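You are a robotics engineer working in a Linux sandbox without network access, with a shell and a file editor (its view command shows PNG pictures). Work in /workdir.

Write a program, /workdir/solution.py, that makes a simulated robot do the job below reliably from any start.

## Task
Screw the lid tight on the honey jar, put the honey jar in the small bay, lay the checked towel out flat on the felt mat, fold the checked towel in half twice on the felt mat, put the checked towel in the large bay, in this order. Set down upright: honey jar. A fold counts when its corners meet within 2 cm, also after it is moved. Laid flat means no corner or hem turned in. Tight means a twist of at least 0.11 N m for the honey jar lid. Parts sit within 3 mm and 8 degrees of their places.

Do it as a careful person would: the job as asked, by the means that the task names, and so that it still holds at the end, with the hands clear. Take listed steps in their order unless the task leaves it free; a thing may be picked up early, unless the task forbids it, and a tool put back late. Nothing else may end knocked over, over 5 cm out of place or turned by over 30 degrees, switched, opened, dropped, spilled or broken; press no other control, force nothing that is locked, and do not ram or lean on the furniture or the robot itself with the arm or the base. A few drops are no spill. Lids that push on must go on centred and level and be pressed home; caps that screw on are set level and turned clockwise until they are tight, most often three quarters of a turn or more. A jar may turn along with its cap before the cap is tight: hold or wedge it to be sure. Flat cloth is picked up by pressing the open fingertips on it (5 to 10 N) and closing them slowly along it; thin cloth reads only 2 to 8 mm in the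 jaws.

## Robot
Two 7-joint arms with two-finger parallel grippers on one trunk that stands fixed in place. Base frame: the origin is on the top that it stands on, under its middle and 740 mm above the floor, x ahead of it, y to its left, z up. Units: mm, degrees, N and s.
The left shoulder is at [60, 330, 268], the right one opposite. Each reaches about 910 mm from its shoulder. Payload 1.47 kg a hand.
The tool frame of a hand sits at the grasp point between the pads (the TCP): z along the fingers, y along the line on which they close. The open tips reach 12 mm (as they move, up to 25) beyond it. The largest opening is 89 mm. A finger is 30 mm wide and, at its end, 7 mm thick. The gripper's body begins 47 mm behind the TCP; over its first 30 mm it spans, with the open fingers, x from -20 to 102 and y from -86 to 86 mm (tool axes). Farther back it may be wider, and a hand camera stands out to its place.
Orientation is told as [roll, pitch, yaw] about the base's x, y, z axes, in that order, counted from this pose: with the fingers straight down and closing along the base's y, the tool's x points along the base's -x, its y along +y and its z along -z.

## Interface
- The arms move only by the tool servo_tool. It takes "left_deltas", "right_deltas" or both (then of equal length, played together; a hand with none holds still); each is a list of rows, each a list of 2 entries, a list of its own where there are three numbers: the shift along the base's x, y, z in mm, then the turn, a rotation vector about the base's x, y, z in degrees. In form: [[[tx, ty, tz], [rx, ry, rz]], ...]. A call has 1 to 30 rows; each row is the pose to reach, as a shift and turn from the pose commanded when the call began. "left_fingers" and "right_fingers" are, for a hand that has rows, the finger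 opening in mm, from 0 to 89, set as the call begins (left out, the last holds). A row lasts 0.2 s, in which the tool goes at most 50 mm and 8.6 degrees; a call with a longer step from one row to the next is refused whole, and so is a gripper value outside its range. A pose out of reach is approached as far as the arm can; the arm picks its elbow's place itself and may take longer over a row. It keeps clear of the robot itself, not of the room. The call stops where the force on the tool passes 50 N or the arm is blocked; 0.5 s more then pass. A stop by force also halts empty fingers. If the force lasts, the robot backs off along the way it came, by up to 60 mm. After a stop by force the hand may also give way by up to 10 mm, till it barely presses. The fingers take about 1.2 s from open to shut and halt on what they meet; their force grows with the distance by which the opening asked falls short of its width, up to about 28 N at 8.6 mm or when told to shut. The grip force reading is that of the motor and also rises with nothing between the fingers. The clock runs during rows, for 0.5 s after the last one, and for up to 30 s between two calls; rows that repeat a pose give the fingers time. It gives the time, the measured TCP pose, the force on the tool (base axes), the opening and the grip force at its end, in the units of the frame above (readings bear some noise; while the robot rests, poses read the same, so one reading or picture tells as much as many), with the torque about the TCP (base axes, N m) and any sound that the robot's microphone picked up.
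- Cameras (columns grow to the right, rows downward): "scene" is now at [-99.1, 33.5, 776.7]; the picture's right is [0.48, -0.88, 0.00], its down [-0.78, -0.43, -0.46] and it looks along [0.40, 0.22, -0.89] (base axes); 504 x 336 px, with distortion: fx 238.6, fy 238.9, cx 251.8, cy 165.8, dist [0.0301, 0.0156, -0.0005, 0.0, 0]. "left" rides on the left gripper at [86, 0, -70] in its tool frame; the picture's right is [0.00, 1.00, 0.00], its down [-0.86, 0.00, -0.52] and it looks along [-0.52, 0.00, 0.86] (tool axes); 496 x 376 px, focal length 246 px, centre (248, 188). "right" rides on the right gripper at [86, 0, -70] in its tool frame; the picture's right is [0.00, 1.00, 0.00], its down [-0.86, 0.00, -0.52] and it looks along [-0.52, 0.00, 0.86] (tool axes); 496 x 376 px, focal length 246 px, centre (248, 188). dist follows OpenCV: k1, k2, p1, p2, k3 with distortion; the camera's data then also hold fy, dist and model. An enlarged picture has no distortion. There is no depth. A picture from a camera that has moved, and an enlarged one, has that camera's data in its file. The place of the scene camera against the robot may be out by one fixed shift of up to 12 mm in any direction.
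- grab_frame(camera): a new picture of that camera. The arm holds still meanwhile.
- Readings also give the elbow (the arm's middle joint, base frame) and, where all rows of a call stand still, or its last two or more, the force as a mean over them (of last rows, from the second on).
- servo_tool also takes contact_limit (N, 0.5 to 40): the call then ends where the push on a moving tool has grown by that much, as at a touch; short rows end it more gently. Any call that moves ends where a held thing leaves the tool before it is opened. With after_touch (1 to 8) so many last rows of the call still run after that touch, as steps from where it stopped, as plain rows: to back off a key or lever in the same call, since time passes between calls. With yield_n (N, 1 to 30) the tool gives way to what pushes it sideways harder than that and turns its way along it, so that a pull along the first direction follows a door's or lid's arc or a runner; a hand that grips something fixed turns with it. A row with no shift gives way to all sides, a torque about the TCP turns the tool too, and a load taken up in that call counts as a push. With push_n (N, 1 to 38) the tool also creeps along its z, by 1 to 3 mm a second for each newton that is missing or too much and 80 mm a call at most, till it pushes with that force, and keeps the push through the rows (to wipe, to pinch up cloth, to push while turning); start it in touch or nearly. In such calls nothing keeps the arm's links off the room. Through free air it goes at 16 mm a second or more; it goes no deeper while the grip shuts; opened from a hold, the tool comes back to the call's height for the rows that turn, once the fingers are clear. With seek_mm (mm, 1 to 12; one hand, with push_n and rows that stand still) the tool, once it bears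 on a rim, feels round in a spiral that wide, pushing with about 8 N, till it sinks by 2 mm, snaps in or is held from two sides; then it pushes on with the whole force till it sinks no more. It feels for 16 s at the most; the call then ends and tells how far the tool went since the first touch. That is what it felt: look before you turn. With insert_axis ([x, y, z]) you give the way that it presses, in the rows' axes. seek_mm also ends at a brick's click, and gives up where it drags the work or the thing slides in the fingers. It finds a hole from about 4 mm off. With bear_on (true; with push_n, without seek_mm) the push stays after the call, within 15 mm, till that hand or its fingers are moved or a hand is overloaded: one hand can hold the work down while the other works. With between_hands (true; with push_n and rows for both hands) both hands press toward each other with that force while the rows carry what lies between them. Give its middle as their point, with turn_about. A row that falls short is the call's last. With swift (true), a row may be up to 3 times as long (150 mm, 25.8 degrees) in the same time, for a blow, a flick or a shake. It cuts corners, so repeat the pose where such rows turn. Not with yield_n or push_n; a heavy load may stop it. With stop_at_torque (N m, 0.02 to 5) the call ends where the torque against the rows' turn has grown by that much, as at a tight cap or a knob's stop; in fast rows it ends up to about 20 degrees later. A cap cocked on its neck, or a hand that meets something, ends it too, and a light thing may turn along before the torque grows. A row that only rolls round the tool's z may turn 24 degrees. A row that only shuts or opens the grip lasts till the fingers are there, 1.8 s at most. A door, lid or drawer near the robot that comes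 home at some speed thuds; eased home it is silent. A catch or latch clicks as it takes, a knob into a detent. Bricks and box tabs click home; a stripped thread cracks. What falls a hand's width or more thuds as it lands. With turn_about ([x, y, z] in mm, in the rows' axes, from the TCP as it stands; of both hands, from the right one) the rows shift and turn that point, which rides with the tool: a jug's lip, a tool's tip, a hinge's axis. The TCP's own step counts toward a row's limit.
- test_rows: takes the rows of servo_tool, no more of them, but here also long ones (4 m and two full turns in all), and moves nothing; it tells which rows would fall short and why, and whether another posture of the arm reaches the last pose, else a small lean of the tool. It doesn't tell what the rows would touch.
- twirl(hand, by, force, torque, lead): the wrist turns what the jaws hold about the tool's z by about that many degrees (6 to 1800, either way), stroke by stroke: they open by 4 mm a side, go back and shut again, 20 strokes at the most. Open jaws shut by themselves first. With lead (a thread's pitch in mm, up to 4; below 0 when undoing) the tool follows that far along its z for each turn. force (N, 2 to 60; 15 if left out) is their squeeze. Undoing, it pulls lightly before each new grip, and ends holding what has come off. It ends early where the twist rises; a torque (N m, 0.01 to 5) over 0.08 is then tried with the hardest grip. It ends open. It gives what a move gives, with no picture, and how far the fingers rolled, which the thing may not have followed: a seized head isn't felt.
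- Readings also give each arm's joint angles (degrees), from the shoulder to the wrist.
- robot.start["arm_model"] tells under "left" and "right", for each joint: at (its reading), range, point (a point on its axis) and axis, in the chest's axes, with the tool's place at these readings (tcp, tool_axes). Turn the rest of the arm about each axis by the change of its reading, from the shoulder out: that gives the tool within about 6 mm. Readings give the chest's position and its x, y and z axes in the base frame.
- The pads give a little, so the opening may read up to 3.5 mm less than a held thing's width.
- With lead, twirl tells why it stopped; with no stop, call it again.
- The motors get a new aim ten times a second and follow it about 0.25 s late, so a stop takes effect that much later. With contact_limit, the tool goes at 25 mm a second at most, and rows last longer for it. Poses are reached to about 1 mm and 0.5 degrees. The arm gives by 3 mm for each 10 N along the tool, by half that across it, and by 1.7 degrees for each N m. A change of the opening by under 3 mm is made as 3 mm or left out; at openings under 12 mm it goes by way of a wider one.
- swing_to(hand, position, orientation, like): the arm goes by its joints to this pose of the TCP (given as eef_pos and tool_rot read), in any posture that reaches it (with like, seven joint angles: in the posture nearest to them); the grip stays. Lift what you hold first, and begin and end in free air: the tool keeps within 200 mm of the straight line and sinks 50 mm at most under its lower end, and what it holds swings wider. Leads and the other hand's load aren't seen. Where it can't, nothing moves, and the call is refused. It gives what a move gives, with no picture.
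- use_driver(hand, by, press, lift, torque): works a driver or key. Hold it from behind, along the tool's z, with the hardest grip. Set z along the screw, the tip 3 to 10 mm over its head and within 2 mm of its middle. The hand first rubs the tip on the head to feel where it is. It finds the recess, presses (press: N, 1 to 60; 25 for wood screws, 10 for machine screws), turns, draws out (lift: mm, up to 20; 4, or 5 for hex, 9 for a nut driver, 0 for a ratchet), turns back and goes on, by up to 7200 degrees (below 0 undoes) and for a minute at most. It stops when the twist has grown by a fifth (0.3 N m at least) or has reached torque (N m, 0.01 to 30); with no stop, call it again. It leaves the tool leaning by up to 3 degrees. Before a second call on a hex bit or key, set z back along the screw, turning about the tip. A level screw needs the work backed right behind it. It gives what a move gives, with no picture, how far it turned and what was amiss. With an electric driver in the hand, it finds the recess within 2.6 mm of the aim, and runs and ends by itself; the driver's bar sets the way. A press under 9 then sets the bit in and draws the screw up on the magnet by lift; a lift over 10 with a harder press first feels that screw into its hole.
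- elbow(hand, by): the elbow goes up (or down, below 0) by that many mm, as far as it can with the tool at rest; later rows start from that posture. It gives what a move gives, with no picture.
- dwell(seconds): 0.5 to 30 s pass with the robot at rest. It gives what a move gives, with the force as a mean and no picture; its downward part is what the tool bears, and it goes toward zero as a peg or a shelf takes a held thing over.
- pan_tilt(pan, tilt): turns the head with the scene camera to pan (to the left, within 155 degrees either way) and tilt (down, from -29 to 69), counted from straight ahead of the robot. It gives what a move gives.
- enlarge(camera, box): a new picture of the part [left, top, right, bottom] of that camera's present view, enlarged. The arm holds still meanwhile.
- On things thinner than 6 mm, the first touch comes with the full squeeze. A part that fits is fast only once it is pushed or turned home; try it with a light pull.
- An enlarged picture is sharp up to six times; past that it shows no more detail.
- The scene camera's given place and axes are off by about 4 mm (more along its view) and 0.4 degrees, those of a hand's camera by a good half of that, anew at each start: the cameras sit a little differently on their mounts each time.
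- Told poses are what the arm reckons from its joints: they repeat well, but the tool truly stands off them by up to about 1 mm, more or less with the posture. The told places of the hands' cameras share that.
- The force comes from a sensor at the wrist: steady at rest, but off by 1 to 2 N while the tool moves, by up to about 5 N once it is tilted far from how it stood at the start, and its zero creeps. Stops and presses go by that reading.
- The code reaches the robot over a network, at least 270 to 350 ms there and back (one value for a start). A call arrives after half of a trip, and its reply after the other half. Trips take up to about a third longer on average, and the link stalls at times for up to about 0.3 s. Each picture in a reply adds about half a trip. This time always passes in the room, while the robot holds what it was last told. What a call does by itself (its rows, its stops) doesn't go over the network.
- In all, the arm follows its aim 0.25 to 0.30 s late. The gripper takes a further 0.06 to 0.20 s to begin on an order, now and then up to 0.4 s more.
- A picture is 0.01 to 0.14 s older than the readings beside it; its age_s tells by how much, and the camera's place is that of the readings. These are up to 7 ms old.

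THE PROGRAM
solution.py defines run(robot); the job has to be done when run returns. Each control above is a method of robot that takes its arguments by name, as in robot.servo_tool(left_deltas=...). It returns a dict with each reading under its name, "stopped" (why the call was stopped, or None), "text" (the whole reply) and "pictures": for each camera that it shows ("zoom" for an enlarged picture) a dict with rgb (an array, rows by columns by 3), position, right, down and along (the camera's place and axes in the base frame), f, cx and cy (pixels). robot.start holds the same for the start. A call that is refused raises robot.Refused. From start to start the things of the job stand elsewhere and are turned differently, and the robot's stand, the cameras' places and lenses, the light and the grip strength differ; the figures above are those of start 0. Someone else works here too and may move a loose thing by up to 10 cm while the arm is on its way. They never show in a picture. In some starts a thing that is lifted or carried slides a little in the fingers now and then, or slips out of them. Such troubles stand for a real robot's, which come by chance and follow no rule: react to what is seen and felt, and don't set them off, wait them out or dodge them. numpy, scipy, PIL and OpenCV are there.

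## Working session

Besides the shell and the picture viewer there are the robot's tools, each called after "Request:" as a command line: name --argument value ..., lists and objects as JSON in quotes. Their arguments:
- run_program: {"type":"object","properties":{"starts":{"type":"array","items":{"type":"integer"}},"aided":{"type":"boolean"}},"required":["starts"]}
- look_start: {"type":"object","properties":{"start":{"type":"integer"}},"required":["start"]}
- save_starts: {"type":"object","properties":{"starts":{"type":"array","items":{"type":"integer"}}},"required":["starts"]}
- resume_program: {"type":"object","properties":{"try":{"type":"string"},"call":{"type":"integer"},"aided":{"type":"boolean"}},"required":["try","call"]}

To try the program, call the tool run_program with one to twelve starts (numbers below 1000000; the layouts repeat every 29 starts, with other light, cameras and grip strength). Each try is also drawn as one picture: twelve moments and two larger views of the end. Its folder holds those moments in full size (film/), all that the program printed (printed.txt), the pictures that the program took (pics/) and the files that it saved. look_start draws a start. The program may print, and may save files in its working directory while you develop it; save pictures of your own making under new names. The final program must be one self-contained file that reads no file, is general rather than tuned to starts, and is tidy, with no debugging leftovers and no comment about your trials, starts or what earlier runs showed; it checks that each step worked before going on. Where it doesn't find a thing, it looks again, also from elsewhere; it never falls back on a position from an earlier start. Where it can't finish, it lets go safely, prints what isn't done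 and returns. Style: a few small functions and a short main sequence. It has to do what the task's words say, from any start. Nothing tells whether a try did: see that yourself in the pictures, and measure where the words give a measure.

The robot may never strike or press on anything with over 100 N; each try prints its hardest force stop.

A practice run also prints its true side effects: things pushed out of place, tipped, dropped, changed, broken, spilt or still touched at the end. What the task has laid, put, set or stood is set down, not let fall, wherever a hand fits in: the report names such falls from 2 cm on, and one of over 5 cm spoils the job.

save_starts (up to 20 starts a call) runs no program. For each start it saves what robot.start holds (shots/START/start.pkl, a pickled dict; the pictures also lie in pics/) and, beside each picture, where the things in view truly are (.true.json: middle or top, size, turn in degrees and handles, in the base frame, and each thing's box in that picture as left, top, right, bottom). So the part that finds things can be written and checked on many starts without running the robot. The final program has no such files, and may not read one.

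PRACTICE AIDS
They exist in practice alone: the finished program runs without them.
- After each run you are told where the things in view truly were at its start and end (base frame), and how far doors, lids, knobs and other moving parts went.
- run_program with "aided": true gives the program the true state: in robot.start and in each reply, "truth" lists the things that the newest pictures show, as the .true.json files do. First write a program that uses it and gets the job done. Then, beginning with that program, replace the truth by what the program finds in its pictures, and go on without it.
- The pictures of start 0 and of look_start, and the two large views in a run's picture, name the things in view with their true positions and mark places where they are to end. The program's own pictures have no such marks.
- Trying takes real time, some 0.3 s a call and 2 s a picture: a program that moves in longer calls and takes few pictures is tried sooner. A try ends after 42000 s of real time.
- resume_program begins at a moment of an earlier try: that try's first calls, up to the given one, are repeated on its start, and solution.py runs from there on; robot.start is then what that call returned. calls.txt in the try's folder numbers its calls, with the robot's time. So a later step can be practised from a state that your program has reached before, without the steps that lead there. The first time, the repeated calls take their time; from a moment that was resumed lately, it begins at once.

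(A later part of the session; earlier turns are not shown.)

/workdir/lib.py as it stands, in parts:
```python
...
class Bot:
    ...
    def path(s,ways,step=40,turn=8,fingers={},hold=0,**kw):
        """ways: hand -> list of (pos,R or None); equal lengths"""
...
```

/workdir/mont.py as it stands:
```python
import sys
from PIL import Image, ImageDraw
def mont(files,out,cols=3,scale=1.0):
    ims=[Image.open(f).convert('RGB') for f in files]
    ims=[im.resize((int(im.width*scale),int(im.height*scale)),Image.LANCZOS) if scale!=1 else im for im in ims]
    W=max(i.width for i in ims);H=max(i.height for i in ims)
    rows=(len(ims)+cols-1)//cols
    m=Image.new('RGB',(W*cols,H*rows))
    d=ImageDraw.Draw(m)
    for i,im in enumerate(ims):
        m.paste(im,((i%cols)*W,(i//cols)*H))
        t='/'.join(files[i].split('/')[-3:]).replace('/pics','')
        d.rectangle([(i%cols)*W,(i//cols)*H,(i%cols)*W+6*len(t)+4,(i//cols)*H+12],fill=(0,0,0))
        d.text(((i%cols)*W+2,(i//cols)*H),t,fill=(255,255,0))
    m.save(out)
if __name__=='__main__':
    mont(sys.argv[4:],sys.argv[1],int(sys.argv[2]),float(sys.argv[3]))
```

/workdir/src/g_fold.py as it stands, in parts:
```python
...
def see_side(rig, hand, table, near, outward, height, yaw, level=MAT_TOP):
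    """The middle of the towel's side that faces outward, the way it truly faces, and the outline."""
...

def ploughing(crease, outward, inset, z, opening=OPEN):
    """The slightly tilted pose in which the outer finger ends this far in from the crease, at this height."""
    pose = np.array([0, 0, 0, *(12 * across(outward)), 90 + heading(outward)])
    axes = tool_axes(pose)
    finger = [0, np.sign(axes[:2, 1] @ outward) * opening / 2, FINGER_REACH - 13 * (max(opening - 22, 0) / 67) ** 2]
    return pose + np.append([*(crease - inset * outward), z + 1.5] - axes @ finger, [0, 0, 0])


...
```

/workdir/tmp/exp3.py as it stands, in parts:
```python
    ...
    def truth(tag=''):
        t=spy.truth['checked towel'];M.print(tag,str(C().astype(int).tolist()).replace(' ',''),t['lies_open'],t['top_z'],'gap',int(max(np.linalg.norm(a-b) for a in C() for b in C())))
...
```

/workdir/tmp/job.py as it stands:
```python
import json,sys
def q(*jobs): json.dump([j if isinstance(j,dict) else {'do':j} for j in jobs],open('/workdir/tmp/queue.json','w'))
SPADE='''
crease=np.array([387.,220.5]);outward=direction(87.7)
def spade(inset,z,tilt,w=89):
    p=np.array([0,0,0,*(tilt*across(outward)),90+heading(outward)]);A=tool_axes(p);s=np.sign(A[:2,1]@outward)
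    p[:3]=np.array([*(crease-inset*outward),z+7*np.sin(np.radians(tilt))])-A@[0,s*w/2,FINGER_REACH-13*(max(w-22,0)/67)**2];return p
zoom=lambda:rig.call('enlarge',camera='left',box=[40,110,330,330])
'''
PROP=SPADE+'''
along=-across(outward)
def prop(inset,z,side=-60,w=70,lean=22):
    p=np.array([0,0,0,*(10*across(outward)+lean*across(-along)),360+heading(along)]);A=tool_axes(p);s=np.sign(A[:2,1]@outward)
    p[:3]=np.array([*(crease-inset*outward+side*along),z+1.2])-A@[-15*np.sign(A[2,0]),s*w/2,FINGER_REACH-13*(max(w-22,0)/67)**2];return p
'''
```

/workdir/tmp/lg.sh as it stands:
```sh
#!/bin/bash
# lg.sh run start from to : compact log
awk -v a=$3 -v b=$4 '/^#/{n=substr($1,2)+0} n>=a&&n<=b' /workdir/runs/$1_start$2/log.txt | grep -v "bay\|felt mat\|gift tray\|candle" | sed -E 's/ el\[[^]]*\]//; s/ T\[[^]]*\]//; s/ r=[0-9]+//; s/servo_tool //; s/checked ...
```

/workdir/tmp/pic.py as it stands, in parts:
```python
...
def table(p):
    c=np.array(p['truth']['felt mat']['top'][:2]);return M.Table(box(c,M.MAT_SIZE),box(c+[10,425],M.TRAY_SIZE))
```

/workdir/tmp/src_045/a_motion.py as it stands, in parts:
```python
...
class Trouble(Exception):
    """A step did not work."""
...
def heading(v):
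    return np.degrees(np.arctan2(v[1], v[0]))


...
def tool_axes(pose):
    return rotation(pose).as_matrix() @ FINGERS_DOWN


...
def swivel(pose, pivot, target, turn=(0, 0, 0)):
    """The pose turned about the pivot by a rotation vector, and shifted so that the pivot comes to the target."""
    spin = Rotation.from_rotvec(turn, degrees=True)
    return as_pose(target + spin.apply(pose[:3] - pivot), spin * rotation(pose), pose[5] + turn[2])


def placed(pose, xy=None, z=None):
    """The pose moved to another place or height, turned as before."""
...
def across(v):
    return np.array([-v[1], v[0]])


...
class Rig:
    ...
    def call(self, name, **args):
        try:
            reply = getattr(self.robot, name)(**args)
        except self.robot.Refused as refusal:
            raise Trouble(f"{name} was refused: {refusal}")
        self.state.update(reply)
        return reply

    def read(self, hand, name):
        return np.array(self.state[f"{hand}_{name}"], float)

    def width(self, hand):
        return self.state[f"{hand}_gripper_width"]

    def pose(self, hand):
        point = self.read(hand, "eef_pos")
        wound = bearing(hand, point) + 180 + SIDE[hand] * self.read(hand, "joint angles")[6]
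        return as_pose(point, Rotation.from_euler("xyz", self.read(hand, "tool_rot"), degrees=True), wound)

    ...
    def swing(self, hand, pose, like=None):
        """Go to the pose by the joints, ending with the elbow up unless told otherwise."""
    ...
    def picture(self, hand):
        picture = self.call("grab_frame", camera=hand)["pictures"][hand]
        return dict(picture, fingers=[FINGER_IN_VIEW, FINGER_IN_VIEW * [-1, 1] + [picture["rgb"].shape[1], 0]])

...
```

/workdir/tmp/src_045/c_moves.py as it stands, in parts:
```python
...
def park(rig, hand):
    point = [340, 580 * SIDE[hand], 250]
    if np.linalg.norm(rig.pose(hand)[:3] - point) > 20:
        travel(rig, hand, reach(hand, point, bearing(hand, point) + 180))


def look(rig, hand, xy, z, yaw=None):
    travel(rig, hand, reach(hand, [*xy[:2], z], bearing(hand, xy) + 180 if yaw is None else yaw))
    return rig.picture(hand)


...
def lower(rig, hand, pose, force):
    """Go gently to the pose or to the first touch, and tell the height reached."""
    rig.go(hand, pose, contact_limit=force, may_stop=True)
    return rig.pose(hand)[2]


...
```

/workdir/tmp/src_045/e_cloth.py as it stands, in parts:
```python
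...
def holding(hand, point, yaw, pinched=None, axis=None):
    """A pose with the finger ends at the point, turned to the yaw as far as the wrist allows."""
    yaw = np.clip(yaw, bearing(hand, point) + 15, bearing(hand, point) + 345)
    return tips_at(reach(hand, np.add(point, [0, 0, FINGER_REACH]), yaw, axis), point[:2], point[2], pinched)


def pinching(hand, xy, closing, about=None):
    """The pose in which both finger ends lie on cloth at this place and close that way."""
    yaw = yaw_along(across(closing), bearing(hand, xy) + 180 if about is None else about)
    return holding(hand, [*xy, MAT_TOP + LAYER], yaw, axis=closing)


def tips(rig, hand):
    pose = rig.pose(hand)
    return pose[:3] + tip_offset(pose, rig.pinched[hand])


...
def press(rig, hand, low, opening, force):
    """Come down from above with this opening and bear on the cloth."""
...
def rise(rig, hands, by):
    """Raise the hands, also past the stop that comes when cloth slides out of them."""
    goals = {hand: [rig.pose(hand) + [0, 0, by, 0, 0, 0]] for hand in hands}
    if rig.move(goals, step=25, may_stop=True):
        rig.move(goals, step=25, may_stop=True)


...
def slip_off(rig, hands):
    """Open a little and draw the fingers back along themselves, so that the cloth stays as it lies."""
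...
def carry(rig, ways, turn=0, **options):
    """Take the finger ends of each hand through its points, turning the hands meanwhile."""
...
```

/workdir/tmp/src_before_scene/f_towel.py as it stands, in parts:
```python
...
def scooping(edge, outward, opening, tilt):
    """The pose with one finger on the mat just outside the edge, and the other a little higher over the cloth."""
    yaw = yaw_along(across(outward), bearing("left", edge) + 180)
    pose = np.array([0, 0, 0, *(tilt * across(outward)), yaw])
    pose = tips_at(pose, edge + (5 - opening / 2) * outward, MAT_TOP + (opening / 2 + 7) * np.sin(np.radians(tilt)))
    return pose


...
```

View /workdir/tmp/m.png

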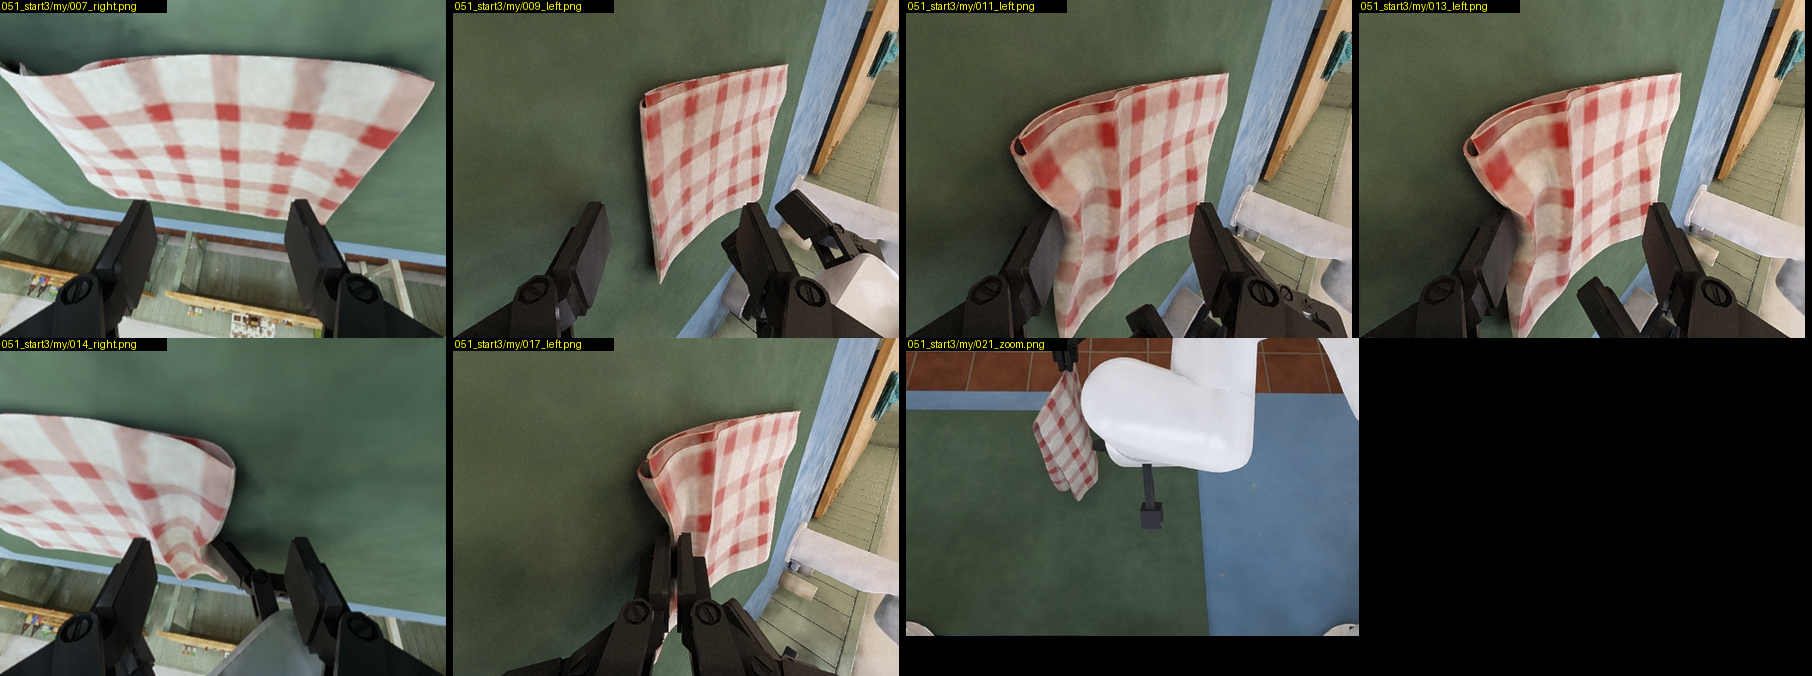

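```bash
cd /workdir && python - <<'E'
import sys;sys.path.insert(0,'/workdir/tmp')
from job import *
q(PROP+'''
park(rig,'right');rig.pinched['left']=TIP_MIDDLE
way = table.tray.axes[0];length=214
end, yaw = table.tray.at(LARGE_BAY + 149-25, 15), 270 + heading(way)
top=holding('left',[*(end-(length+25)*way),length+75],yaw,TIP_MIDDLE)
carry(rig,{'left':[[*tips(rig,'left')[:2],length+100]]})
rig.swing('left',top);truth('swung')
rig.call('dwell',seconds=2);rig.picture('left');truth('over')
carry(rig, {"left": [[*(end - (length + 25) * way), length + 30], [*(end - 0.68 * length * way), 0.72 * length], [*(end - 45 * way), 50]]}, step=20);truth('low')
rig.go("left", swivel(rig.pose("left"), tips(rig, "left"), [*end, TRAY_FLOOR + 12], [*(20 * across(way)), 0]), step=12, turn=6);rig.picture('left');truth('laid')
slip_off(rig, ["left"])
look(rig, "left", table.tray.at(LARGE_BAY + 80, 0), 240, 180);truth('end')
''')
E
```

```text
(no output)
```

Request:
resume_program --try "051_start3" --call 223 --aided true

```text
start 3: the program ran to its end; ended at 486 s after 15 calls; force stops 0; side effects: none; picture: runs/052_start3/film.png
truly, at the start (base frame, mm): honey jar middle [442.0, -174.0, 31.0], turned -157.0 degrees; honey jar lid middle [188.0, -174.0, 6.0], turned -61.0 degrees; small bay top [477.0, 585.0, 6.0], turned 90.0 degrees; checked towel middle [339.0, 221.0, 26.0], its own corners [[237.0, 115.0, 5.0], [281.0, 251.0, 4.0], [437.0, 284.0, 4.0], [399.0, 149.0, 22.0]], 25% lying open; felt mat top [315.0, 160.0, 3.0], turned 90.0 degrees; large bay top [280.0, 585.0, 6.0], turned 90.0 degrees; gift tray middle [325.0, 585.0, 20.0], turned -90.0 degrees
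truly, at the end (base frame, mm): honey jar middle [496.0, 586.0, 37.0], turned -130.0 degrees; honey jar lid middle [496.0, 586.0, 64.0], turned 51.0 degrees; small bay top [480.0, 585.0, 6.0], turned 90.0 degrees; checked towel middle [312.0, 583.0, 11.0], its own corners [[199.0, 654.0, 11.0], [230.0, 669.0, 13.0], [200.0, 653.0, 7.0], [190.0, 650.0, 11.0]], 27% lying open; felt mat top [315.0, 160.0, 3.0], turned 90.0 degrees; large bay top [283.0, 585.0, 6.0], turned 90.0 degrees; gift tray middle [328.0, 585.0, 20.0], turned -90.0 degrees
23:55:47

swung [[165,657,79],[168,656,74],[172,644,61],[164,643,63]] 0.06 300.0 gap 23
over [[159,657,79],[163,657,74],[167,644,61],[158,643,63]] 0.05 300.0 gap 23
low [[170,656,7],[215,667,13],[185,650,7],[168,644,7]] 0.23 62.0 gap 52
laid [[197,654,11],[227,669,13],[198,653,7],[188,650,11]] 0.26 38.0 gap 43
end [[199,654,11],[230,669,13],[200,653,7],[190,650,11]] 0.27 36.0 gap 44
00:00:42
```

```bash
cd /workdir && python mont.py tmp/m.png 3 1 runs/052_start3/my/*.png; grep '!' runs/052_start3/log.txt;  grep -o 'el\[[^]]*\]' runs/052_start3/log.txt | tr '\n' ' '
```

```text
el[  24 -300  562] el[  24 -300  562] el[ 64 345 565] el[ 15 201 533] el[106 378 558] el[173 445 518] el[172 445 519] el[171 431 525] el[170 426 527] el[ 40 314 565] el[ 41 315 565] 
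```

View /workdir/tmp/m.png

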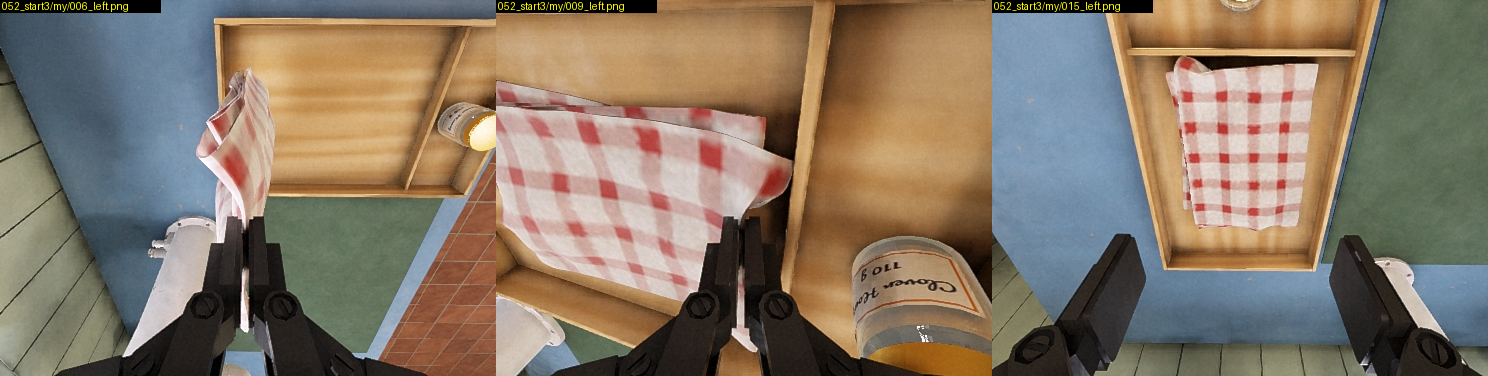

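```bash
cd /workdir && ls runs/052_start3/film; python - <<'E'
import cv2
a=cv2.imread('runs/052_start3/my/015_left.png')[40:250,140:340]
cv2.imwrite('tmp/m.png',cv2.resize(a,None,fx=4,fy=4,interpolation=cv2.INTER_CUBIC))
E
```

```text
00_413s.png
01_413s.png
02_438s.png
03_438s.png
04_438s.png
05_438s.png
06_464s.png
07_464s.png
08_464s.png
09_464s.png
10_486s.png
11_486s.png
```

View /workdir/tmp/m.png

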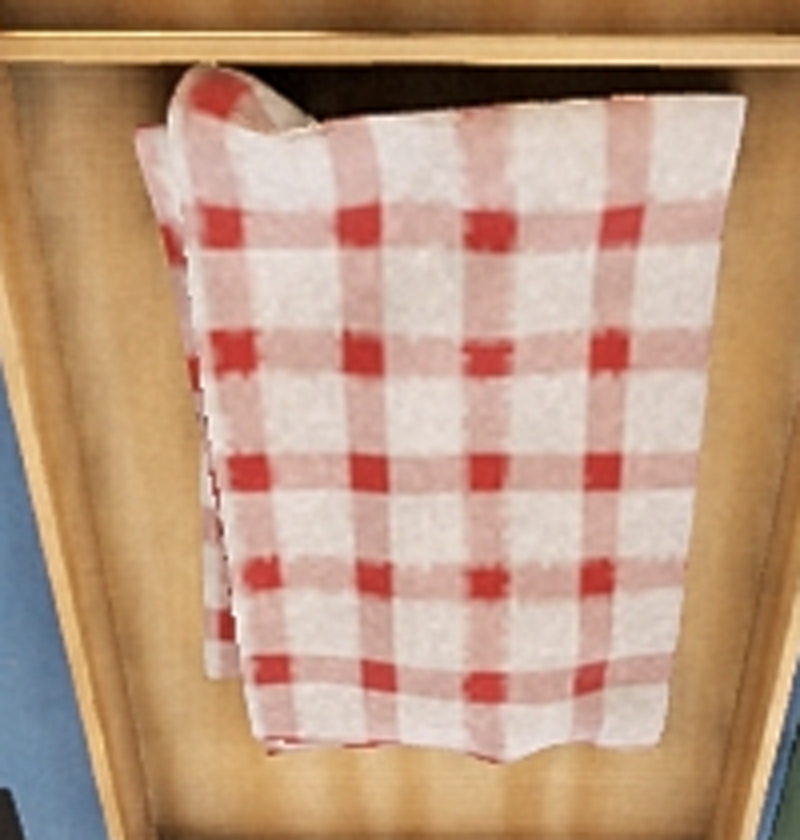

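View /workdir/runs/052_start3/film.png

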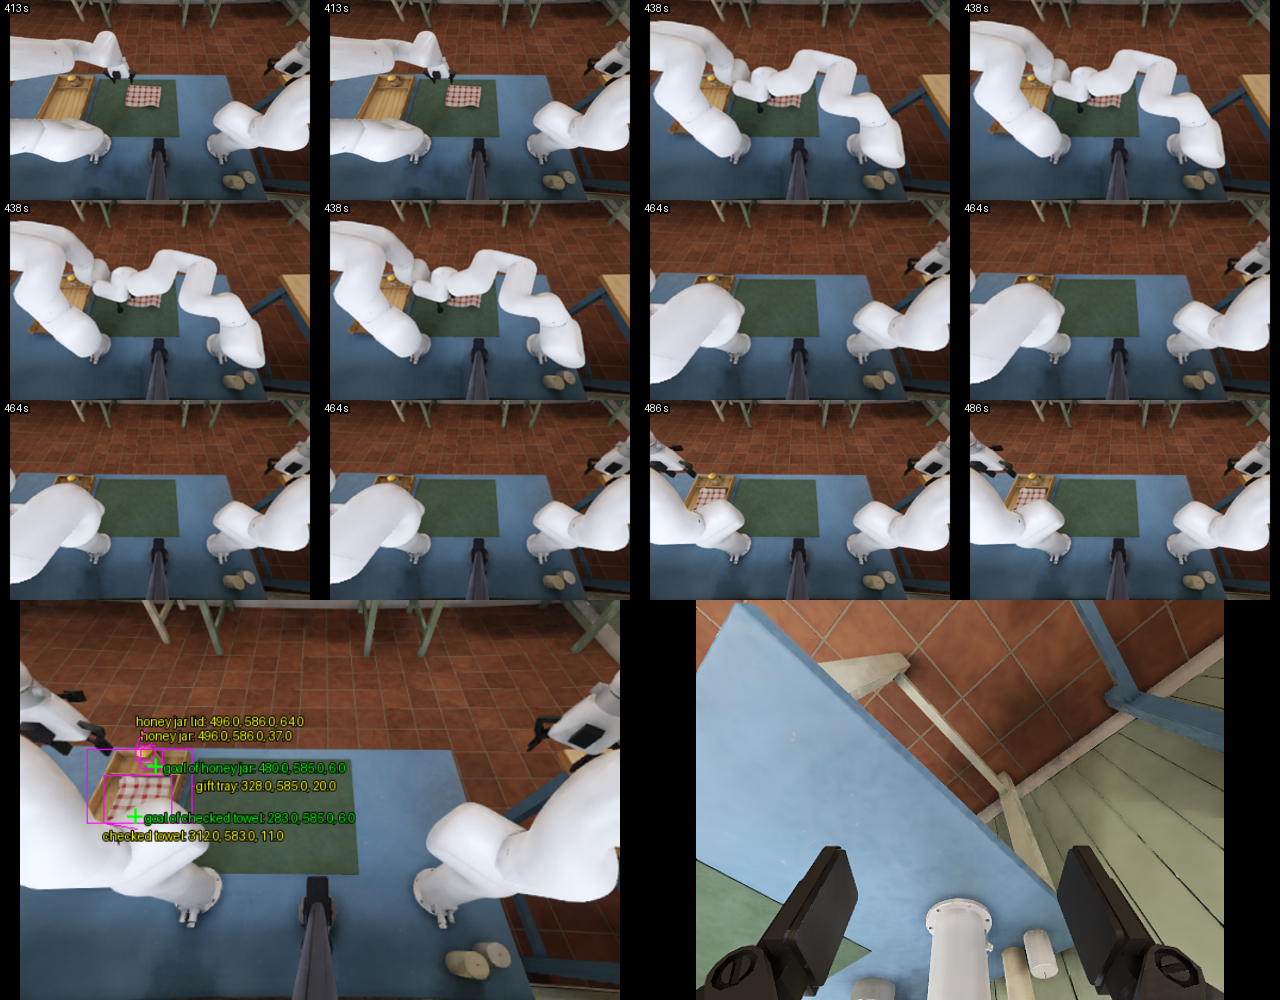

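```bash
cd /workdir && cat runs/052_start3/calls.txt | sed -n '223,232p'; cat >> tmp/job.py <<'E'
LAY='''
rig.pinched['left']=TIP_MIDDLE
def lay(path,y=600):
    for p in path:
        carry(rig,{'left':[[x,y,z] for x,z in p]},step=20);truth(str(p[-1]))
    slip_off(rig, ["left"])
    look(rig, "left", table.tray.at(LARGE_BAY + 80, 0), 240, 180);truth('end')
'''
E
python - <<'E'
import sys;sys.path.insert(0,'/workdir/tmp')
from job import *
q(LAY+'lay([[(148,270),(148,240)],[(175,212),(240,198)],[(340,95),(400,20)]],590)',
  LAY+'lay([[(95,285),(95,240)],[(135,228),(200,185)],[(330,75),(395,20)]],590)')
E
```

```text
223 453.2 s enlarge
224 457.0 s swing_to
225 458.9 s servo_tool
226 460.4 s servo_tool
227 463.9 s swing_to
228 466.8 s dwell
229 467.1 s grab_frame
230 472.4 s servo_tool
231 474.4 s servo_tool
232 474.8 s grab_frame
```

Request:
resume_program --try "052_start3" --call 229 --aided true

```text
start 3: the program ran to its end; ended at 487 s after 9 calls; force stops 0; side effects: none; picture: runs/053_start3/film.png
truly, at the start (base frame, mm): honey jar middle [442.0, -174.0, 31.0], turned -157.0 degrees; honey jar lid middle [188.0, -174.0, 6.0], turned -61.0 degrees; small bay top [477.0, 585.0, 6.0], turned 90.0 degrees; checked towel middle [339.0, 221.0, 26.0], its own corners [[237.0, 115.0, 5.0], [281.0, 251.0, 4.0], [437.0, 284.0, 4.0], [399.0, 149.0, 22.0]], 25% lying open; felt mat top [315.0, 160.0, 3.0], turned 90.0 degrees; large bay top [280.0, 585.0, 6.0], turned 90.0 degrees; gift tray middle [325.0, 585.0, 20.0], turned -90.0 degrees
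truly, at the end (base frame, mm): honey jar middle [479.0, 583.0, 37.0], turned -129.0 degrees; honey jar lid middle [479.0, 583.0, 64.0], turned 54.0 degrees; small bay top [477.0, 585.0, 6.0], turned 90.0 degrees; checked towel middle [298.0, 573.0, 10.0], its own corners [[191.0, 648.0, 13.0], [204.0, 657.0, 13.0], [185.0, 645.0, 7.0], [183.0, 643.0, 13.0]], 27% lying open; felt mat top [315.0, 160.0, 3.0], turned 90.0 degrees; large bay top [280.0, 585.0, 6.0], turned 90.0 degrees; gift tray middle [325.0, 585.0, 20.0], turned -90.0 degrees
00:06:39

(148, 240) [[137,646,29],[137,643,25],[145,634,12],[137,633,14]] 0.06 251.0 gap 22
(240, 198) [[171,651,7],[196,658,11],[176,645,7],[165,643,7]] 0.11 209.0 gap 34
(400, 20) [[191,648,13],[204,657,13],[185,645,7],[183,644,13]] 0.26 33.0 gap 24
end [[191,648,13],[204,657,13],[185,645,7],[183,643,13]] 0.27 24.0 gap 25
00:09:22
```

Request:
resume_program --try "052_start3" --call 229 --aided true

```text
start 3: the program ran to its end; ended at 487 s after 9 calls; force stops 0; side effects: none; picture: runs/054_start3/film.png
truly, at the start (base frame, mm): honey jar middle [442.0, -174.0, 31.0], turned -157.0 degrees; honey jar lid middle [188.0, -174.0, 6.0], turned -61.0 degrees; small bay top [477.0, 585.0, 6.0], turned 90.0 degrees; checked towel middle [339.0, 221.0, 26.0], its own corners [[237.0, 115.0, 5.0], [281.0, 251.0, 4.0], [437.0, 284.0, 4.0], [399.0, 149.0, 22.0]], 25% lying open; felt mat top [315.0, 160.0, 3.0], turned 90.0 degrees; large bay top [280.0, 585.0, 6.0], turned 90.0 degrees; gift tray middle [325.0, 585.0, 20.0], turned -90.0 degrees
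truly, at the end (base frame, mm): honey jar middle [479.0, 583.0, 37.0], turned -129.0 degrees; honey jar lid middle [479.0, 583.0, 64.0], turned 54.0 degrees; small bay top [477.0, 585.0, 6.0], turned 90.0 degrees; checked towel middle [294.0, 577.0, 10.0], its own corners [[192.0, 656.0, 12.0], [199.0, 667.0, 13.0], [183.0, 654.0, 7.0], [182.0, 652.0, 12.0]], 27% lying open; felt mat top [315.0, 160.0, 3.0], turned 90.0 degrees; large bay top [280.0, 585.0, 6.0], turned 90.0 degrees; gift tray middle [325.0, 585.0, 20.0], turned -90.0 degrees
00:10:29

(95, 240) [[82,648,30],[83,647,25],[90,636,12],[82,635,14]] 0.06 251.0 gap 23
(200, 185) [[105,651,9],[108,658,11],[115,646,1],[103,641,1]] 0.14 197.0 gap 20
(395, 20) [[193,656,12],[199,667,13],[183,654,7],[183,652,12]] 0.26 37.0 gap 21
end [[192,656,12],[199,667,13],[183,654,7],[182,652,12]] 0.27 37.0 gap 22
00:13:12
```

```bash
cd /workdir && python mont.py tmp/m.png 3 1 runs/05[34]_start3/my/*.png; grep '!' runs/05[34]_start3/log.txt
```

```text
(no output)
```

View /workdir/tmp/m.png

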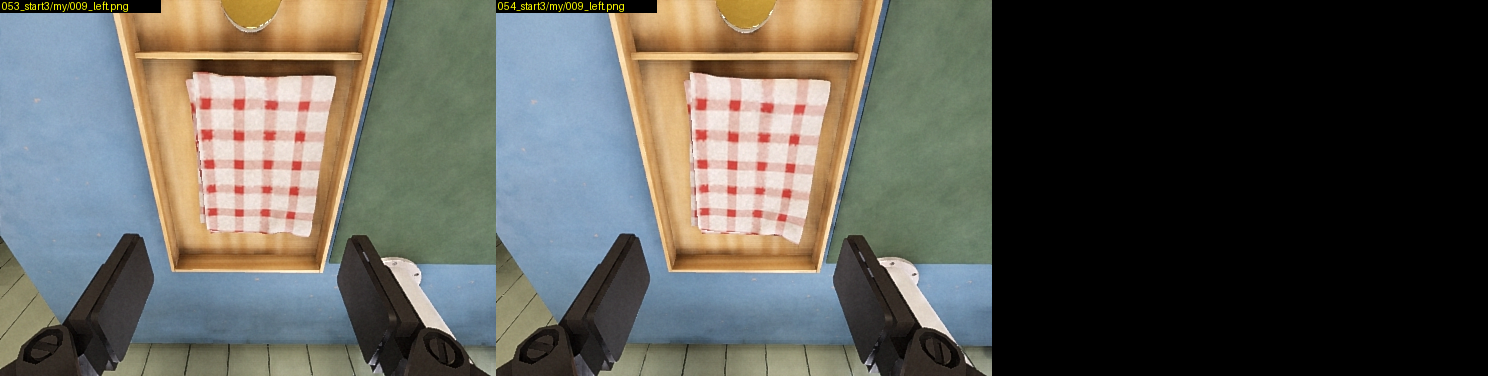

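```bash
cd /workdir && tmp/lg.sh 043 3 1 26 | cut -c1-330; echo; tmp/lg.sh 042 3 1 40 | cut -c1-300
```

```text
#1 t=365.3 swing_to travel<hold_middle   r [304.7 0.2 151.9] [ 0 -17 0] F[ 0.1 -0.1 0. ] w=88.7/0.0 j7=-105  * honey jar [479,583,37] yaw=-129 tilt=0  * honey jar lid [479,583,64] yaw=54 tilt=0  * [[533,316,6],[532,-77,5],[531,-84,4],[532,319,5]] open=0.48 top=38 
#2 t=367.3 hold_middle<fold_across right=44  r [341.4 118.2 107.6] [ 0 -17 0] F[ 0. -0.3 -0.1] w=44.0/0.1 j7=-96 
#3 t=368.4 press<pinch right=44  r [365.1 120.6 107.4] [ 0 -17 0] F[ 0. -0.2 -0.2] w=44.0/0.1 j7=-99 
#4 t=369.8 press<pinch   r [365.1 119. 32.1] [ 0 -17 0] F[ 0.1 0. -0.3] w=44.0/0.0 j7=-92 
#5 t=371.3 press<pinch push_n=7 right=44  r [366.3 120. 30.6] [ 0 -17 0] F[-3. -2.4 8.4] w=45.0/1.0 j7=-92 
#6 t=374.4 nip<pinch push_n=7 right=0  r [367. 120.2 32.1] [ 0 -17 0] F[0.3 0.1 6.2] w=3.7/22.1 j7=-92  * [[527,316,7],[518,-78,5],[516,-85,4],[526,320,7]] open=0.46 top=38 
#7 t=375.5 rise<nip   r [366. 118.9 40.9] [ 0 -17 0] F[ 0.1 -0.2 -0.3] w=3.7/21.6 j7=-93  * [[527,316,7],[518,-78,5],[516,-85,4],[526,320,7]] open=0.46 top=39 
#8 t=377.0 shift_pair<fold_across   l [503.4 120. 107.7] [ 0 -18 179] F[0.1 0.7 0.3] w=4.3/4.2 j7=19  r [365.7 118.3 107.1] [ 0 -17 0] F[-0.1 -0.3 -0.5] w=3.7/22.5 j7=-99  * [[518,292,7],[515,-58,5],[513,-64,4],[518,296,6]] open=0.41 top=103 
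#9 t=378.8 fold_across<<module> contact_limit=1.5  r [352.6 118.8 108.2] [ 0 -17 0] F[ 0.6 -0.1 -0.3] w=3.7/22.4 j7=-97  * [[517,279,7],[514,-43,5],[513,-50,4],[517,284,6]] open=0.4 top=104 
#10 t=381.0 shift_pair<fold_across   l [510.2 119.9 277.6] [ 0 -18 179] F[0.1 0.5 0.8] w=4.3/4.1 j7=21  r [359.4 119.1 278.1] [ 0 -17 0] F[ 0.1 -0.2 -0.4] w=3.7/21.7 j7=-110  * [[491,127,43],[496,118,44],[502,125,36],[497,133,37]] open=0.06 top=274 
#11 t=383.5 shift_pair<fold_across   l [465.3 -80.2 268.2] [ 0 -18 179] F[0.3 1. 0.4] w=4.3/4.4 j7=42  r [315.6 -79.9 267.7] [ 0 -17 0] F[ 0.3 -0.1 -0.5] w=3.7/22.0 j7=-122  * [[449,-65,34],[456,-73,35],[460,-67,26],[455,-59,28]] open=0.06 top=263 
#12 t=383.5 grab_frame fold_across<<module> camera=left  * [[449,-94,34],[455,-100,35],[459,-98,26],[454,-89,27]] open=0.07 top=263 
#13 t=388.3 shift_pair<fold_across   l [465.3 154.3 72.4] [ 0 -19 179] F[0.1 0.5 0.2] w=4.3/4.7 j7=16  r [315.2 154.5 73.7] [ 0 -17 -1] F[ 0.1 -0.4 -0.1] w=3.7/21.7 j7=-87  * [[447,-26,4],[455,-48,7],[454,-50,5],[450,-45,4]] open=0.23 top=69 
#14 t=391.0 fold_across<<module>   l [465.5 220. 40.2] [ 46 -12 166] F[-2.7 -0.2 -2.3] w=4.3/4.0 j7=-41  r [315.3 207.7 46.7] [-16 -17 4] F[-0.1 -0.5 -0.4] w=3.7/21.5 j7=-91  * [[445,0,4],[454,-8,7],[453,-13,5],[447,-12,4]] open=0.25 top=42 
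#15 t=393.6 slip_off<fold_across left=22 right=22  l [465.4 219.9 40.1] [ 46 -12 166] F[-2.8 -0.2 -2.3] w=22.3/0.1 j7=-41  r [315.2 207.3 46.4] [-16 -17 4] F[-0.2 -0.5 0. ] w=21.7/0.0 j7=-91  * [[445,0,4],[454,-8,7],[453,-14,5],[447,-12,4]] open=0.25 top=30 
#16 t=395.9 slip_off<fold_across   l [488.4 269.7 91.2] [ 46 -12 166] F[-2.5 -0.3 -2.2] w=22.3/0.1 j7=-46  r [292. 226.2 114.8] [-16 -16 4] F[ 0.1 -0.2 -0.5] w=21.7/0.1 j7=-93  * [[445,0,4],[454,-8,7],[453,-14,5],[447,-12,4]] open=0.26 top=29 
#17 t=398.4 fold_across<<module>   r [262.8 77.7 165.5] [-16 -16 4] F[-0.2 -0.3 -0.3] w=21.7/0.1 j7=-94 
#18 t=401.4 swing_to travel<park   r [ 339.5 -579.7 250.3] [ 0 0 138] F[ 0.5 0. -0.3] w=21.7/0.0 j7=0 
#19 t=404.2 travel<park right=89  r [ 339.7 -579.7 250.1] [ 0 0 138] F[ 0.2 -0.1 -0.2] w=88.7/0.0 j7=0 
#20 t=405.6 withdraw<travel   l [510.6 315.8 138.5] [ 46 -12 166] F[-2.8 -0.4 -2.1] w=22.3/0.0 j7=-44 
#21 t=408.1 swing_to travel<look   l [454.8 120.4 410. ] [ 0 0 180] F[0.2 1.4 0.7] w=22.3/0.1 j7=28 
#22 t=410.1 travel<look left=89  l [455.3 119.9 409.6] [ 0 0 180] F[0.2 1.1 0.7] w=88.7/0.0 j7=28 
#23 t=410.1 grab_frame look<search camera=left >>> second [373.1 107.2] [179.1 242.3] 0.9278593433908208 >>> folded [[445,0,4],[454,-8,7],[453,-14,5],[447,-12,4]] 0.26 29.0 gap 16 
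#24 t=413.3 swing_to travel<look   l [380.7 207.9 169.5] [ 0 0 180] F[0.2 0.9 0.8] w=88.7/0.0 j7=20 
#25 t=413.3 grab_frame look<see_side camera=left >>> side [array([304.8,224. ]),array([469.2,217.5])] 
#26 t=416.0 clamp_packet<stow_towel left=70  l [391.1 310.2 146.9] [ 48 0 178] F[-2.7 -0.2 -2.4] w=70.1/0.2 j7=-49 


#1 t=341.4 travel<look left=89  l [490.9 120.2 230.2] [ 0 0 -180] F[0.2 0.7 0.9] w=88.7/0.0 j7=26  * honey jar [479,583,37] yaw=-129 tilt=0  * honey jar lid [479,583,64] yaw=54 tilt=0  * [[511,348,6],[513,-106,5],[512,-110,4],[511,347,5]] open=0.52 top=11 
#2 t=341.4 grab_frame look<see_side camera=left >>> side [array([515.2,352.5]),array([ 509.6,-113.9])] 
#3 t=343.8 press<pinch_hems left=44  l [515. 119.3 106.8] [ 0 7 179] F[0.2 0.9 0.4] w=44.0/0.1 j7=27 
#4 t=345.3 press<pinch_hems   l [514. 119.5 32.3] [ 0 7 179] F[0.5 0.6 0.6] w=44.0/0.0 j7=29 
#5 t=346.8 press<pinch_hems push_n=4 left=44  l [514.2 119.2 30.6] [ 0 7 179] F[-1. 1.4 4.1] w=44.0/0.6 j7=29 
#6 t=348.4 pinch_hems<hold_middle push_n=4  l [496.7 119. 30.3] [ 0 8 179] F[2.1 0.8 4.4] w=44.0/0.5 j7=31  * [[512,346,6],[514,-104,5],[512,-110,4],[511,347,4]] open=0.52 top=18 
#7 t=350.7 pinch_hems<hold_middle push_n=7  l [505.9 119.4 30.1] [ 0 -18 179] F[1.7 0. 7.4] w=44.3/1.4 j7=18  * [[512,345,6],[514,-104,5],[512,-110,4],[511,347,4]] open=0.52 top=20 
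#8 t=350.7 grab_frame pinch_hems<hold_middle camera=left 
#9 t=357.3 nip<pinch_hems push_n=7 left=0  l [505. 118.2 31.2] [ 0 -18 179] F[ 0.1 -0.4 8.1] w=4.7/5.1 j7=18  * [[531,323,6],[525,-90,5],[524,-96,4],[530,325,4]] open=0.49 top=26 
#10 t=358.4 rise<nip   l [503. 119.9 40.9] [ 0 -18 179] F[-0.3 0.7 0.3] w=4.3/4.4 j7=18  * [[531,323,6],[528,-85,5],[526,-92,4],[530,324,4]] open=0.49 top=35 
#11 t=359.7 rise<pinch_hems   l [502.9 119.7 77.6] [ 0 -18 179] F[0. 0.6 0.5] w=4.3/5.1 j7=19  * [[533,316,6],[532,-77,5],[531,-84,4],[532,319,5]] open=0.48 top=69 
#12 t=359.7 grab_frame pinch_hems<hold_middle camera=left  * [[534,316,6],[532,-77,5],[531,-84,4],[532,319,5]] open=0.48 top=69 
#13 t=361.5 rise<pinch_hems   l [503.4 119.9 42. ] [ 0 -18 179] F[0.3 0.6 0.9] w=4.3/4.9 j7=18  * [[533,316,6],[532,-77,5],[531,-84,4],[532,319,5]] open=0.48 top=38 >>> beneath 0.8214285714285714 -0.048606407 [33.2 33.7 25. ] 4.3 
#14 t=364.0 release<pinch_hems left=44  l [503.5 119.9 42. ] [ 0 -18 179] F[0.1 0.8 0.7] w=43.7/0.1 j7=18  * [[533,316,6],[532,-77,5],[531,-84,4],[532,319,5]] open=0.48 top=42 
#15 t=365.2 rise<release   l [503.5 120.2 87.2] [ 0 -18 179] F[0.2 0.9 0.6] w=43.7/0.2 j7=19 
#16 t=366.5 withdraw<travel   l [520.4 119.9 139.1] [ 0 -18 179] F[0.2 0.9 0.5] w=43.7/0.0 j7=19 
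#17 t=368.2 travel<look left=89  l [491.9 119.5 230.9] [ 0 0 -180] F[0.8 0.6 0.8] w=88.7/0.0 j7=26 
#18 t=368.2 grab_frame look<see_side camera=left >>> side [array([534.1,322.2]),array([529.8,-86.2])] 
#19 t=370.9 press<pinch_hems left=44  l [514.8 118.1 106.9] [ 0 7 180] F[0.4 1.1 0.6] w=43.1/0.1 j7=29 
#20 t=372.4 press<pinch_hems   l [514.8 118.6 31.9] [ 0 7 180] F[0.5 0.9 0.6] w=43.7/0.0 j7=32  * [[533,316,6],[532,-77,5],[531,-84,4],[532,319,5]] open=0.48 top=40 
#21 t=373.9 press<pinch_hems push_n=4 left=44  l [514.5 118.8 30.6] [ 0 7 180] F[-0.8 1.9 4.5] w=43.7/0.3 j7=32  * [[533,316,6],[532,-77,5],[531,-84,4],[532,319,5]] open=0.48 top=39 
#22 t=375.6 pinch_hems<hold_middle push_n=4  l [496.6 118. 30.2] [ 0 7 180] F[2.5 0.9 5. ] w=43.7/0.9 j7=34  * [[534,313,6],[532,-76,5],[531,-84,4],[532,319,5]] open=0.48 top=43 
#23 t=377.8 pinch_hems<hold_middle push_n=7  l [505.4 118.3 31.3] [ 0 -18 179] F[0.9 0.9 8.6] w=44.0/0.8 j7=20  * [[534,313,6],[532,-75,5],[531,-84,4],[532,319,5]] open=0.48 top=43 
#24 t=377.8 grab_frame pinch_hems<hold_middle camera=left 
#25 t=380.9 nip<pinch_hems push_n=7 left=0  l [504.8 117.9 32.6] [ 0 -18 179] F[-0.9 1.2 8. ] w=4.3/21.9 j7=20  * [[551,291,3],[556,-48,2],[556,-57,1],[550,297,3]] open=0.45 top=46 
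#26 t=381.9 rise<nip   l [503.7 119.2 42.3] [ 0 -18 179] F[0.2 0.9 0.8] w=4.3/22.0 j7=20  * [[551,291,3],[556,-48,2],[556,-56,1],[550,297,3]] open=0.45 top=55 
#27 t=383.2 rise<pinch_hems   l [504.2 118.3 79.2] [ 0 -18 179] F[0.2 1.1 0.4] w=4.3/22.2 j7=21  * [[553,283,2],[559,-37,2],[559,-47,1],[552,289,1]] open=0.43 top=91 
#28 t=383.2 grab_frame pinch_hems<hold_middle camera=left 
#29 t=385.1 rise<pinch_hems   l [505. 119.1 43.1] [ 0 -18 179] F[-0.1 0.4 0.7] w=4.3/21.6 j7=20  * [[553,283,2],[559,-37,2],[559,-47,1],[552,289,1]] open=0.43 top=56 >>> beneath 0.7193877551020408 -0.055894993 [26. 26.7 20.6] 4.3 
#30 t=387.1 release<pinch_hems left=44  l [504.6 119.2 43.1] [ 0 -18 179] F[0. 0.9 0.6] w=44.3/0.2 j7=20  * [[553,283,2],[559,-37,2],[559,-47,1],[552,289,1]] open=0.44 top=59 
#31 t=388.5 rise<release   l [503.9 119.1 88.2] [ 0 -18 179] F[0.3 0.5 0.5] w=44.3/0.1 j7=21 >>> TROUBLE the strip's hems could not be pinched ['go','<module>','fold_across','hold_middle'] 
```

```bash
cd /workdir && python - <<'E'
s=open('src/g_fold.py').read()
i=s.index('def ploughing')
s=s[:i]+'''def scooping(crease, outward, inset, z, opening=70):
    """The slanted pose in which the lower finger ends this far in from the crease, at this height."""
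    slant = VARIANT.get("tilt", 52)
    pose = np.array([0, 0, 0, *(slant * across(outward)), 90 + heading(outward)])
    axes = tool_axes(pose)
    finger = [0, np.sign(axes[:2, 1] @ outward) * (opening / 2 + 7), FINGER_REACH - 13 * (max(opening - 22, 0) / 67) ** 2]
    return pose + np.append([*(crease - inset * outward), z] - axes @ finger, [0, 0, 0])


def smooth_packet(rig, packet):
    """Stroke the top layer away from the second crease, so that it wraps the inner layers tightly."""
    low = pinching("left", packet.at(35, 20), packet.axes[1], 180)
    press(rig, "left", placed(low, z=low[2] + 3 * LAYER), PINCH_OPENING, 4)
    rig.go("left", rig.pose("left") - [*(VARIANT.get("stroke", 12) * packet.axes[1]), 0, 0, 0, 0], step=4, push_n=4)
    rise(rig, ["left"], 45)


def clamp_packet(rig, table, packet):
    """Slide a finger under the second crease and take all four layers flat between the pads."""
    for push in (32, 42, 50):
        crease, outward, _ = see_side(rig, "left", table, packet.at(0, packet.size[1] / 2 - 20), LEFTWARD, 170, 180, 9)
        at = lambda *place: scooping(crease - VARIANT.get("side", 25) * across(outward), outward, *place)
        rig.go("left", at(-45, 90), at(-18, MAT_TOP + 12), fingers=70)
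        floor = lower(rig, "left", at(-18, MAT_TOP - 4), 2) - at(-18, 0)[2]
        rig.go("left", at(push + VARIANT.get("push", 0), floor + 0.7), step=10)
        rig.picture("left")
        for opening in (30, 0):
            rig.go("left", at(push + VARIANT.get("push", 0), floor + 7, opening), fingers=opening, step=6, rest=2)
        rig.picture("left")
        print("clamp", floor, rig.width("left"))
        rig.pinched["left"] = TIP_MIDDLE
        if 3.2 < rig.width("left") < 6:
            return outward
        slip_off(rig, ["left"])
    raise Trouble("the folded towel could not be gripped")


def lift_packet(rig, outward):
    start = tips(rig, "left")[:2]
    carry(rig, {"left": [[*(start - inset * outward), z] for inset, z in ((20, 90), (80, 190), (100, 310))]}, step=30)


def lay_in_bay(rig, tray):
    """Lay the hanging towel in the large bay, drawing it over the near wall, which keeps its layers together."""
    wall, aside = -TRAY_SIZE[0] / 2, VARIANT.get("side", 25) - 10
    path = [[*tray.at(wall + ahead, aside), z] for ahead, z in ((-30, 290), (-30, 240), (10, 228), (75, 185), (205, 75), (270, 20))]
    rig.swing("left", holding("left", path[0], 270 + heading(tray.axes[0]), TIP_MIDDLE))
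    rig.call("dwell", seconds=1.5)
    carry(rig, {"left": path[1:]}, step=20)
    slip_off(rig, ["left"])
    look(rig, "left", tray.at(LARGE_BAY + 80, 0), 240, 180)
'''
open('src/g_fold.py','w').write(s)
import sys;sys.path.insert(0,'/workdir/tmp')
from job import *
q('''
packet=box([380,105],[170,235]);smooth_packet(rig,packet);truth('stroked')
o=clamp_packet(rig,table,packet);truth('clamped');lift_packet(rig,o);truth('hang');lay_in_bay(rig,table.tray);truth('end')''')
E
```

```text
(no output)
```

Request:
resume_program --try "043_start3" --call 202 --aided true

```text
start 3: the program ran to its end; ended at 487 s after 43 calls; force stops 0; side effects: none; picture: runs/055_start3/film.png
truly, at the start (base frame, mm): honey jar middle [442.0, -174.0, 31.0], turned -157.0 degrees; honey jar lid middle [188.0, -174.0, 6.0], turned -61.0 degrees; small bay top [477.0, 585.0, 6.0], turned 90.0 degrees; checked towel middle [339.0, 221.0, 26.0], its own corners [[237.0, 115.0, 5.0], [281.0, 251.0, 4.0], [437.0, 284.0, 4.0], [399.0, 149.0, 22.0]], 25% lying open; felt mat top [315.0, 160.0, 3.0], turned 90.0 degrees; large bay top [280.0, 585.0, 6.0], turned 90.0 degrees; gift tray middle [325.0, 585.0, 20.0], turned -90.0 degrees
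truly, at the end (base frame, mm): honey jar middle [479.0, 583.0, 37.0], turned -129.0 degrees; honey jar lid middle [479.0, 583.0, 64.0], turned 54.0 degrees; small bay top [477.0, 585.0, 6.0], turned 90.0 degrees; checked towel middle [378.0, 70.0, 14.0], its own corners [[443.0, -16.0, 4.0], [446.0, -34.0, 7.0], [445.0, -37.0, 5.0], [442.0, -30.0, 4.0]], 19% lying open; felt mat top [315.0, 160.0, 3.0], turned 90.0 degrees; gift tray middle [325.0, 585.0, 20.0], turned -90.0 degrees
00:15:52

stroked [[445,-1,4],[452,-15,7],[451,-18,5],[447,-12,4]] 0.26 29.0 gap 18
side [array([304.9, 221.2]), array([467. , 212.9])]
clamp 4.227726477700244 1.9
side [array([306.1, 212.1]), array([467.6, 180.3])]
clamp 4.227726477700237 3.1
side [array([284.4, 212.2]), array([464.4, 149. ])]
clamp 3.927726477700247 7.1
TROUBLE the folded towel could not be gripped ['go', '<module>', 'clamp_packet']
00:23:05
```

```bash
cd /workdir && python mont.py tmp/m.png 2 1 runs/055_start3/my/*.png; grep '!' runs/055_start3/log.txt
```

```text
(no output)
```

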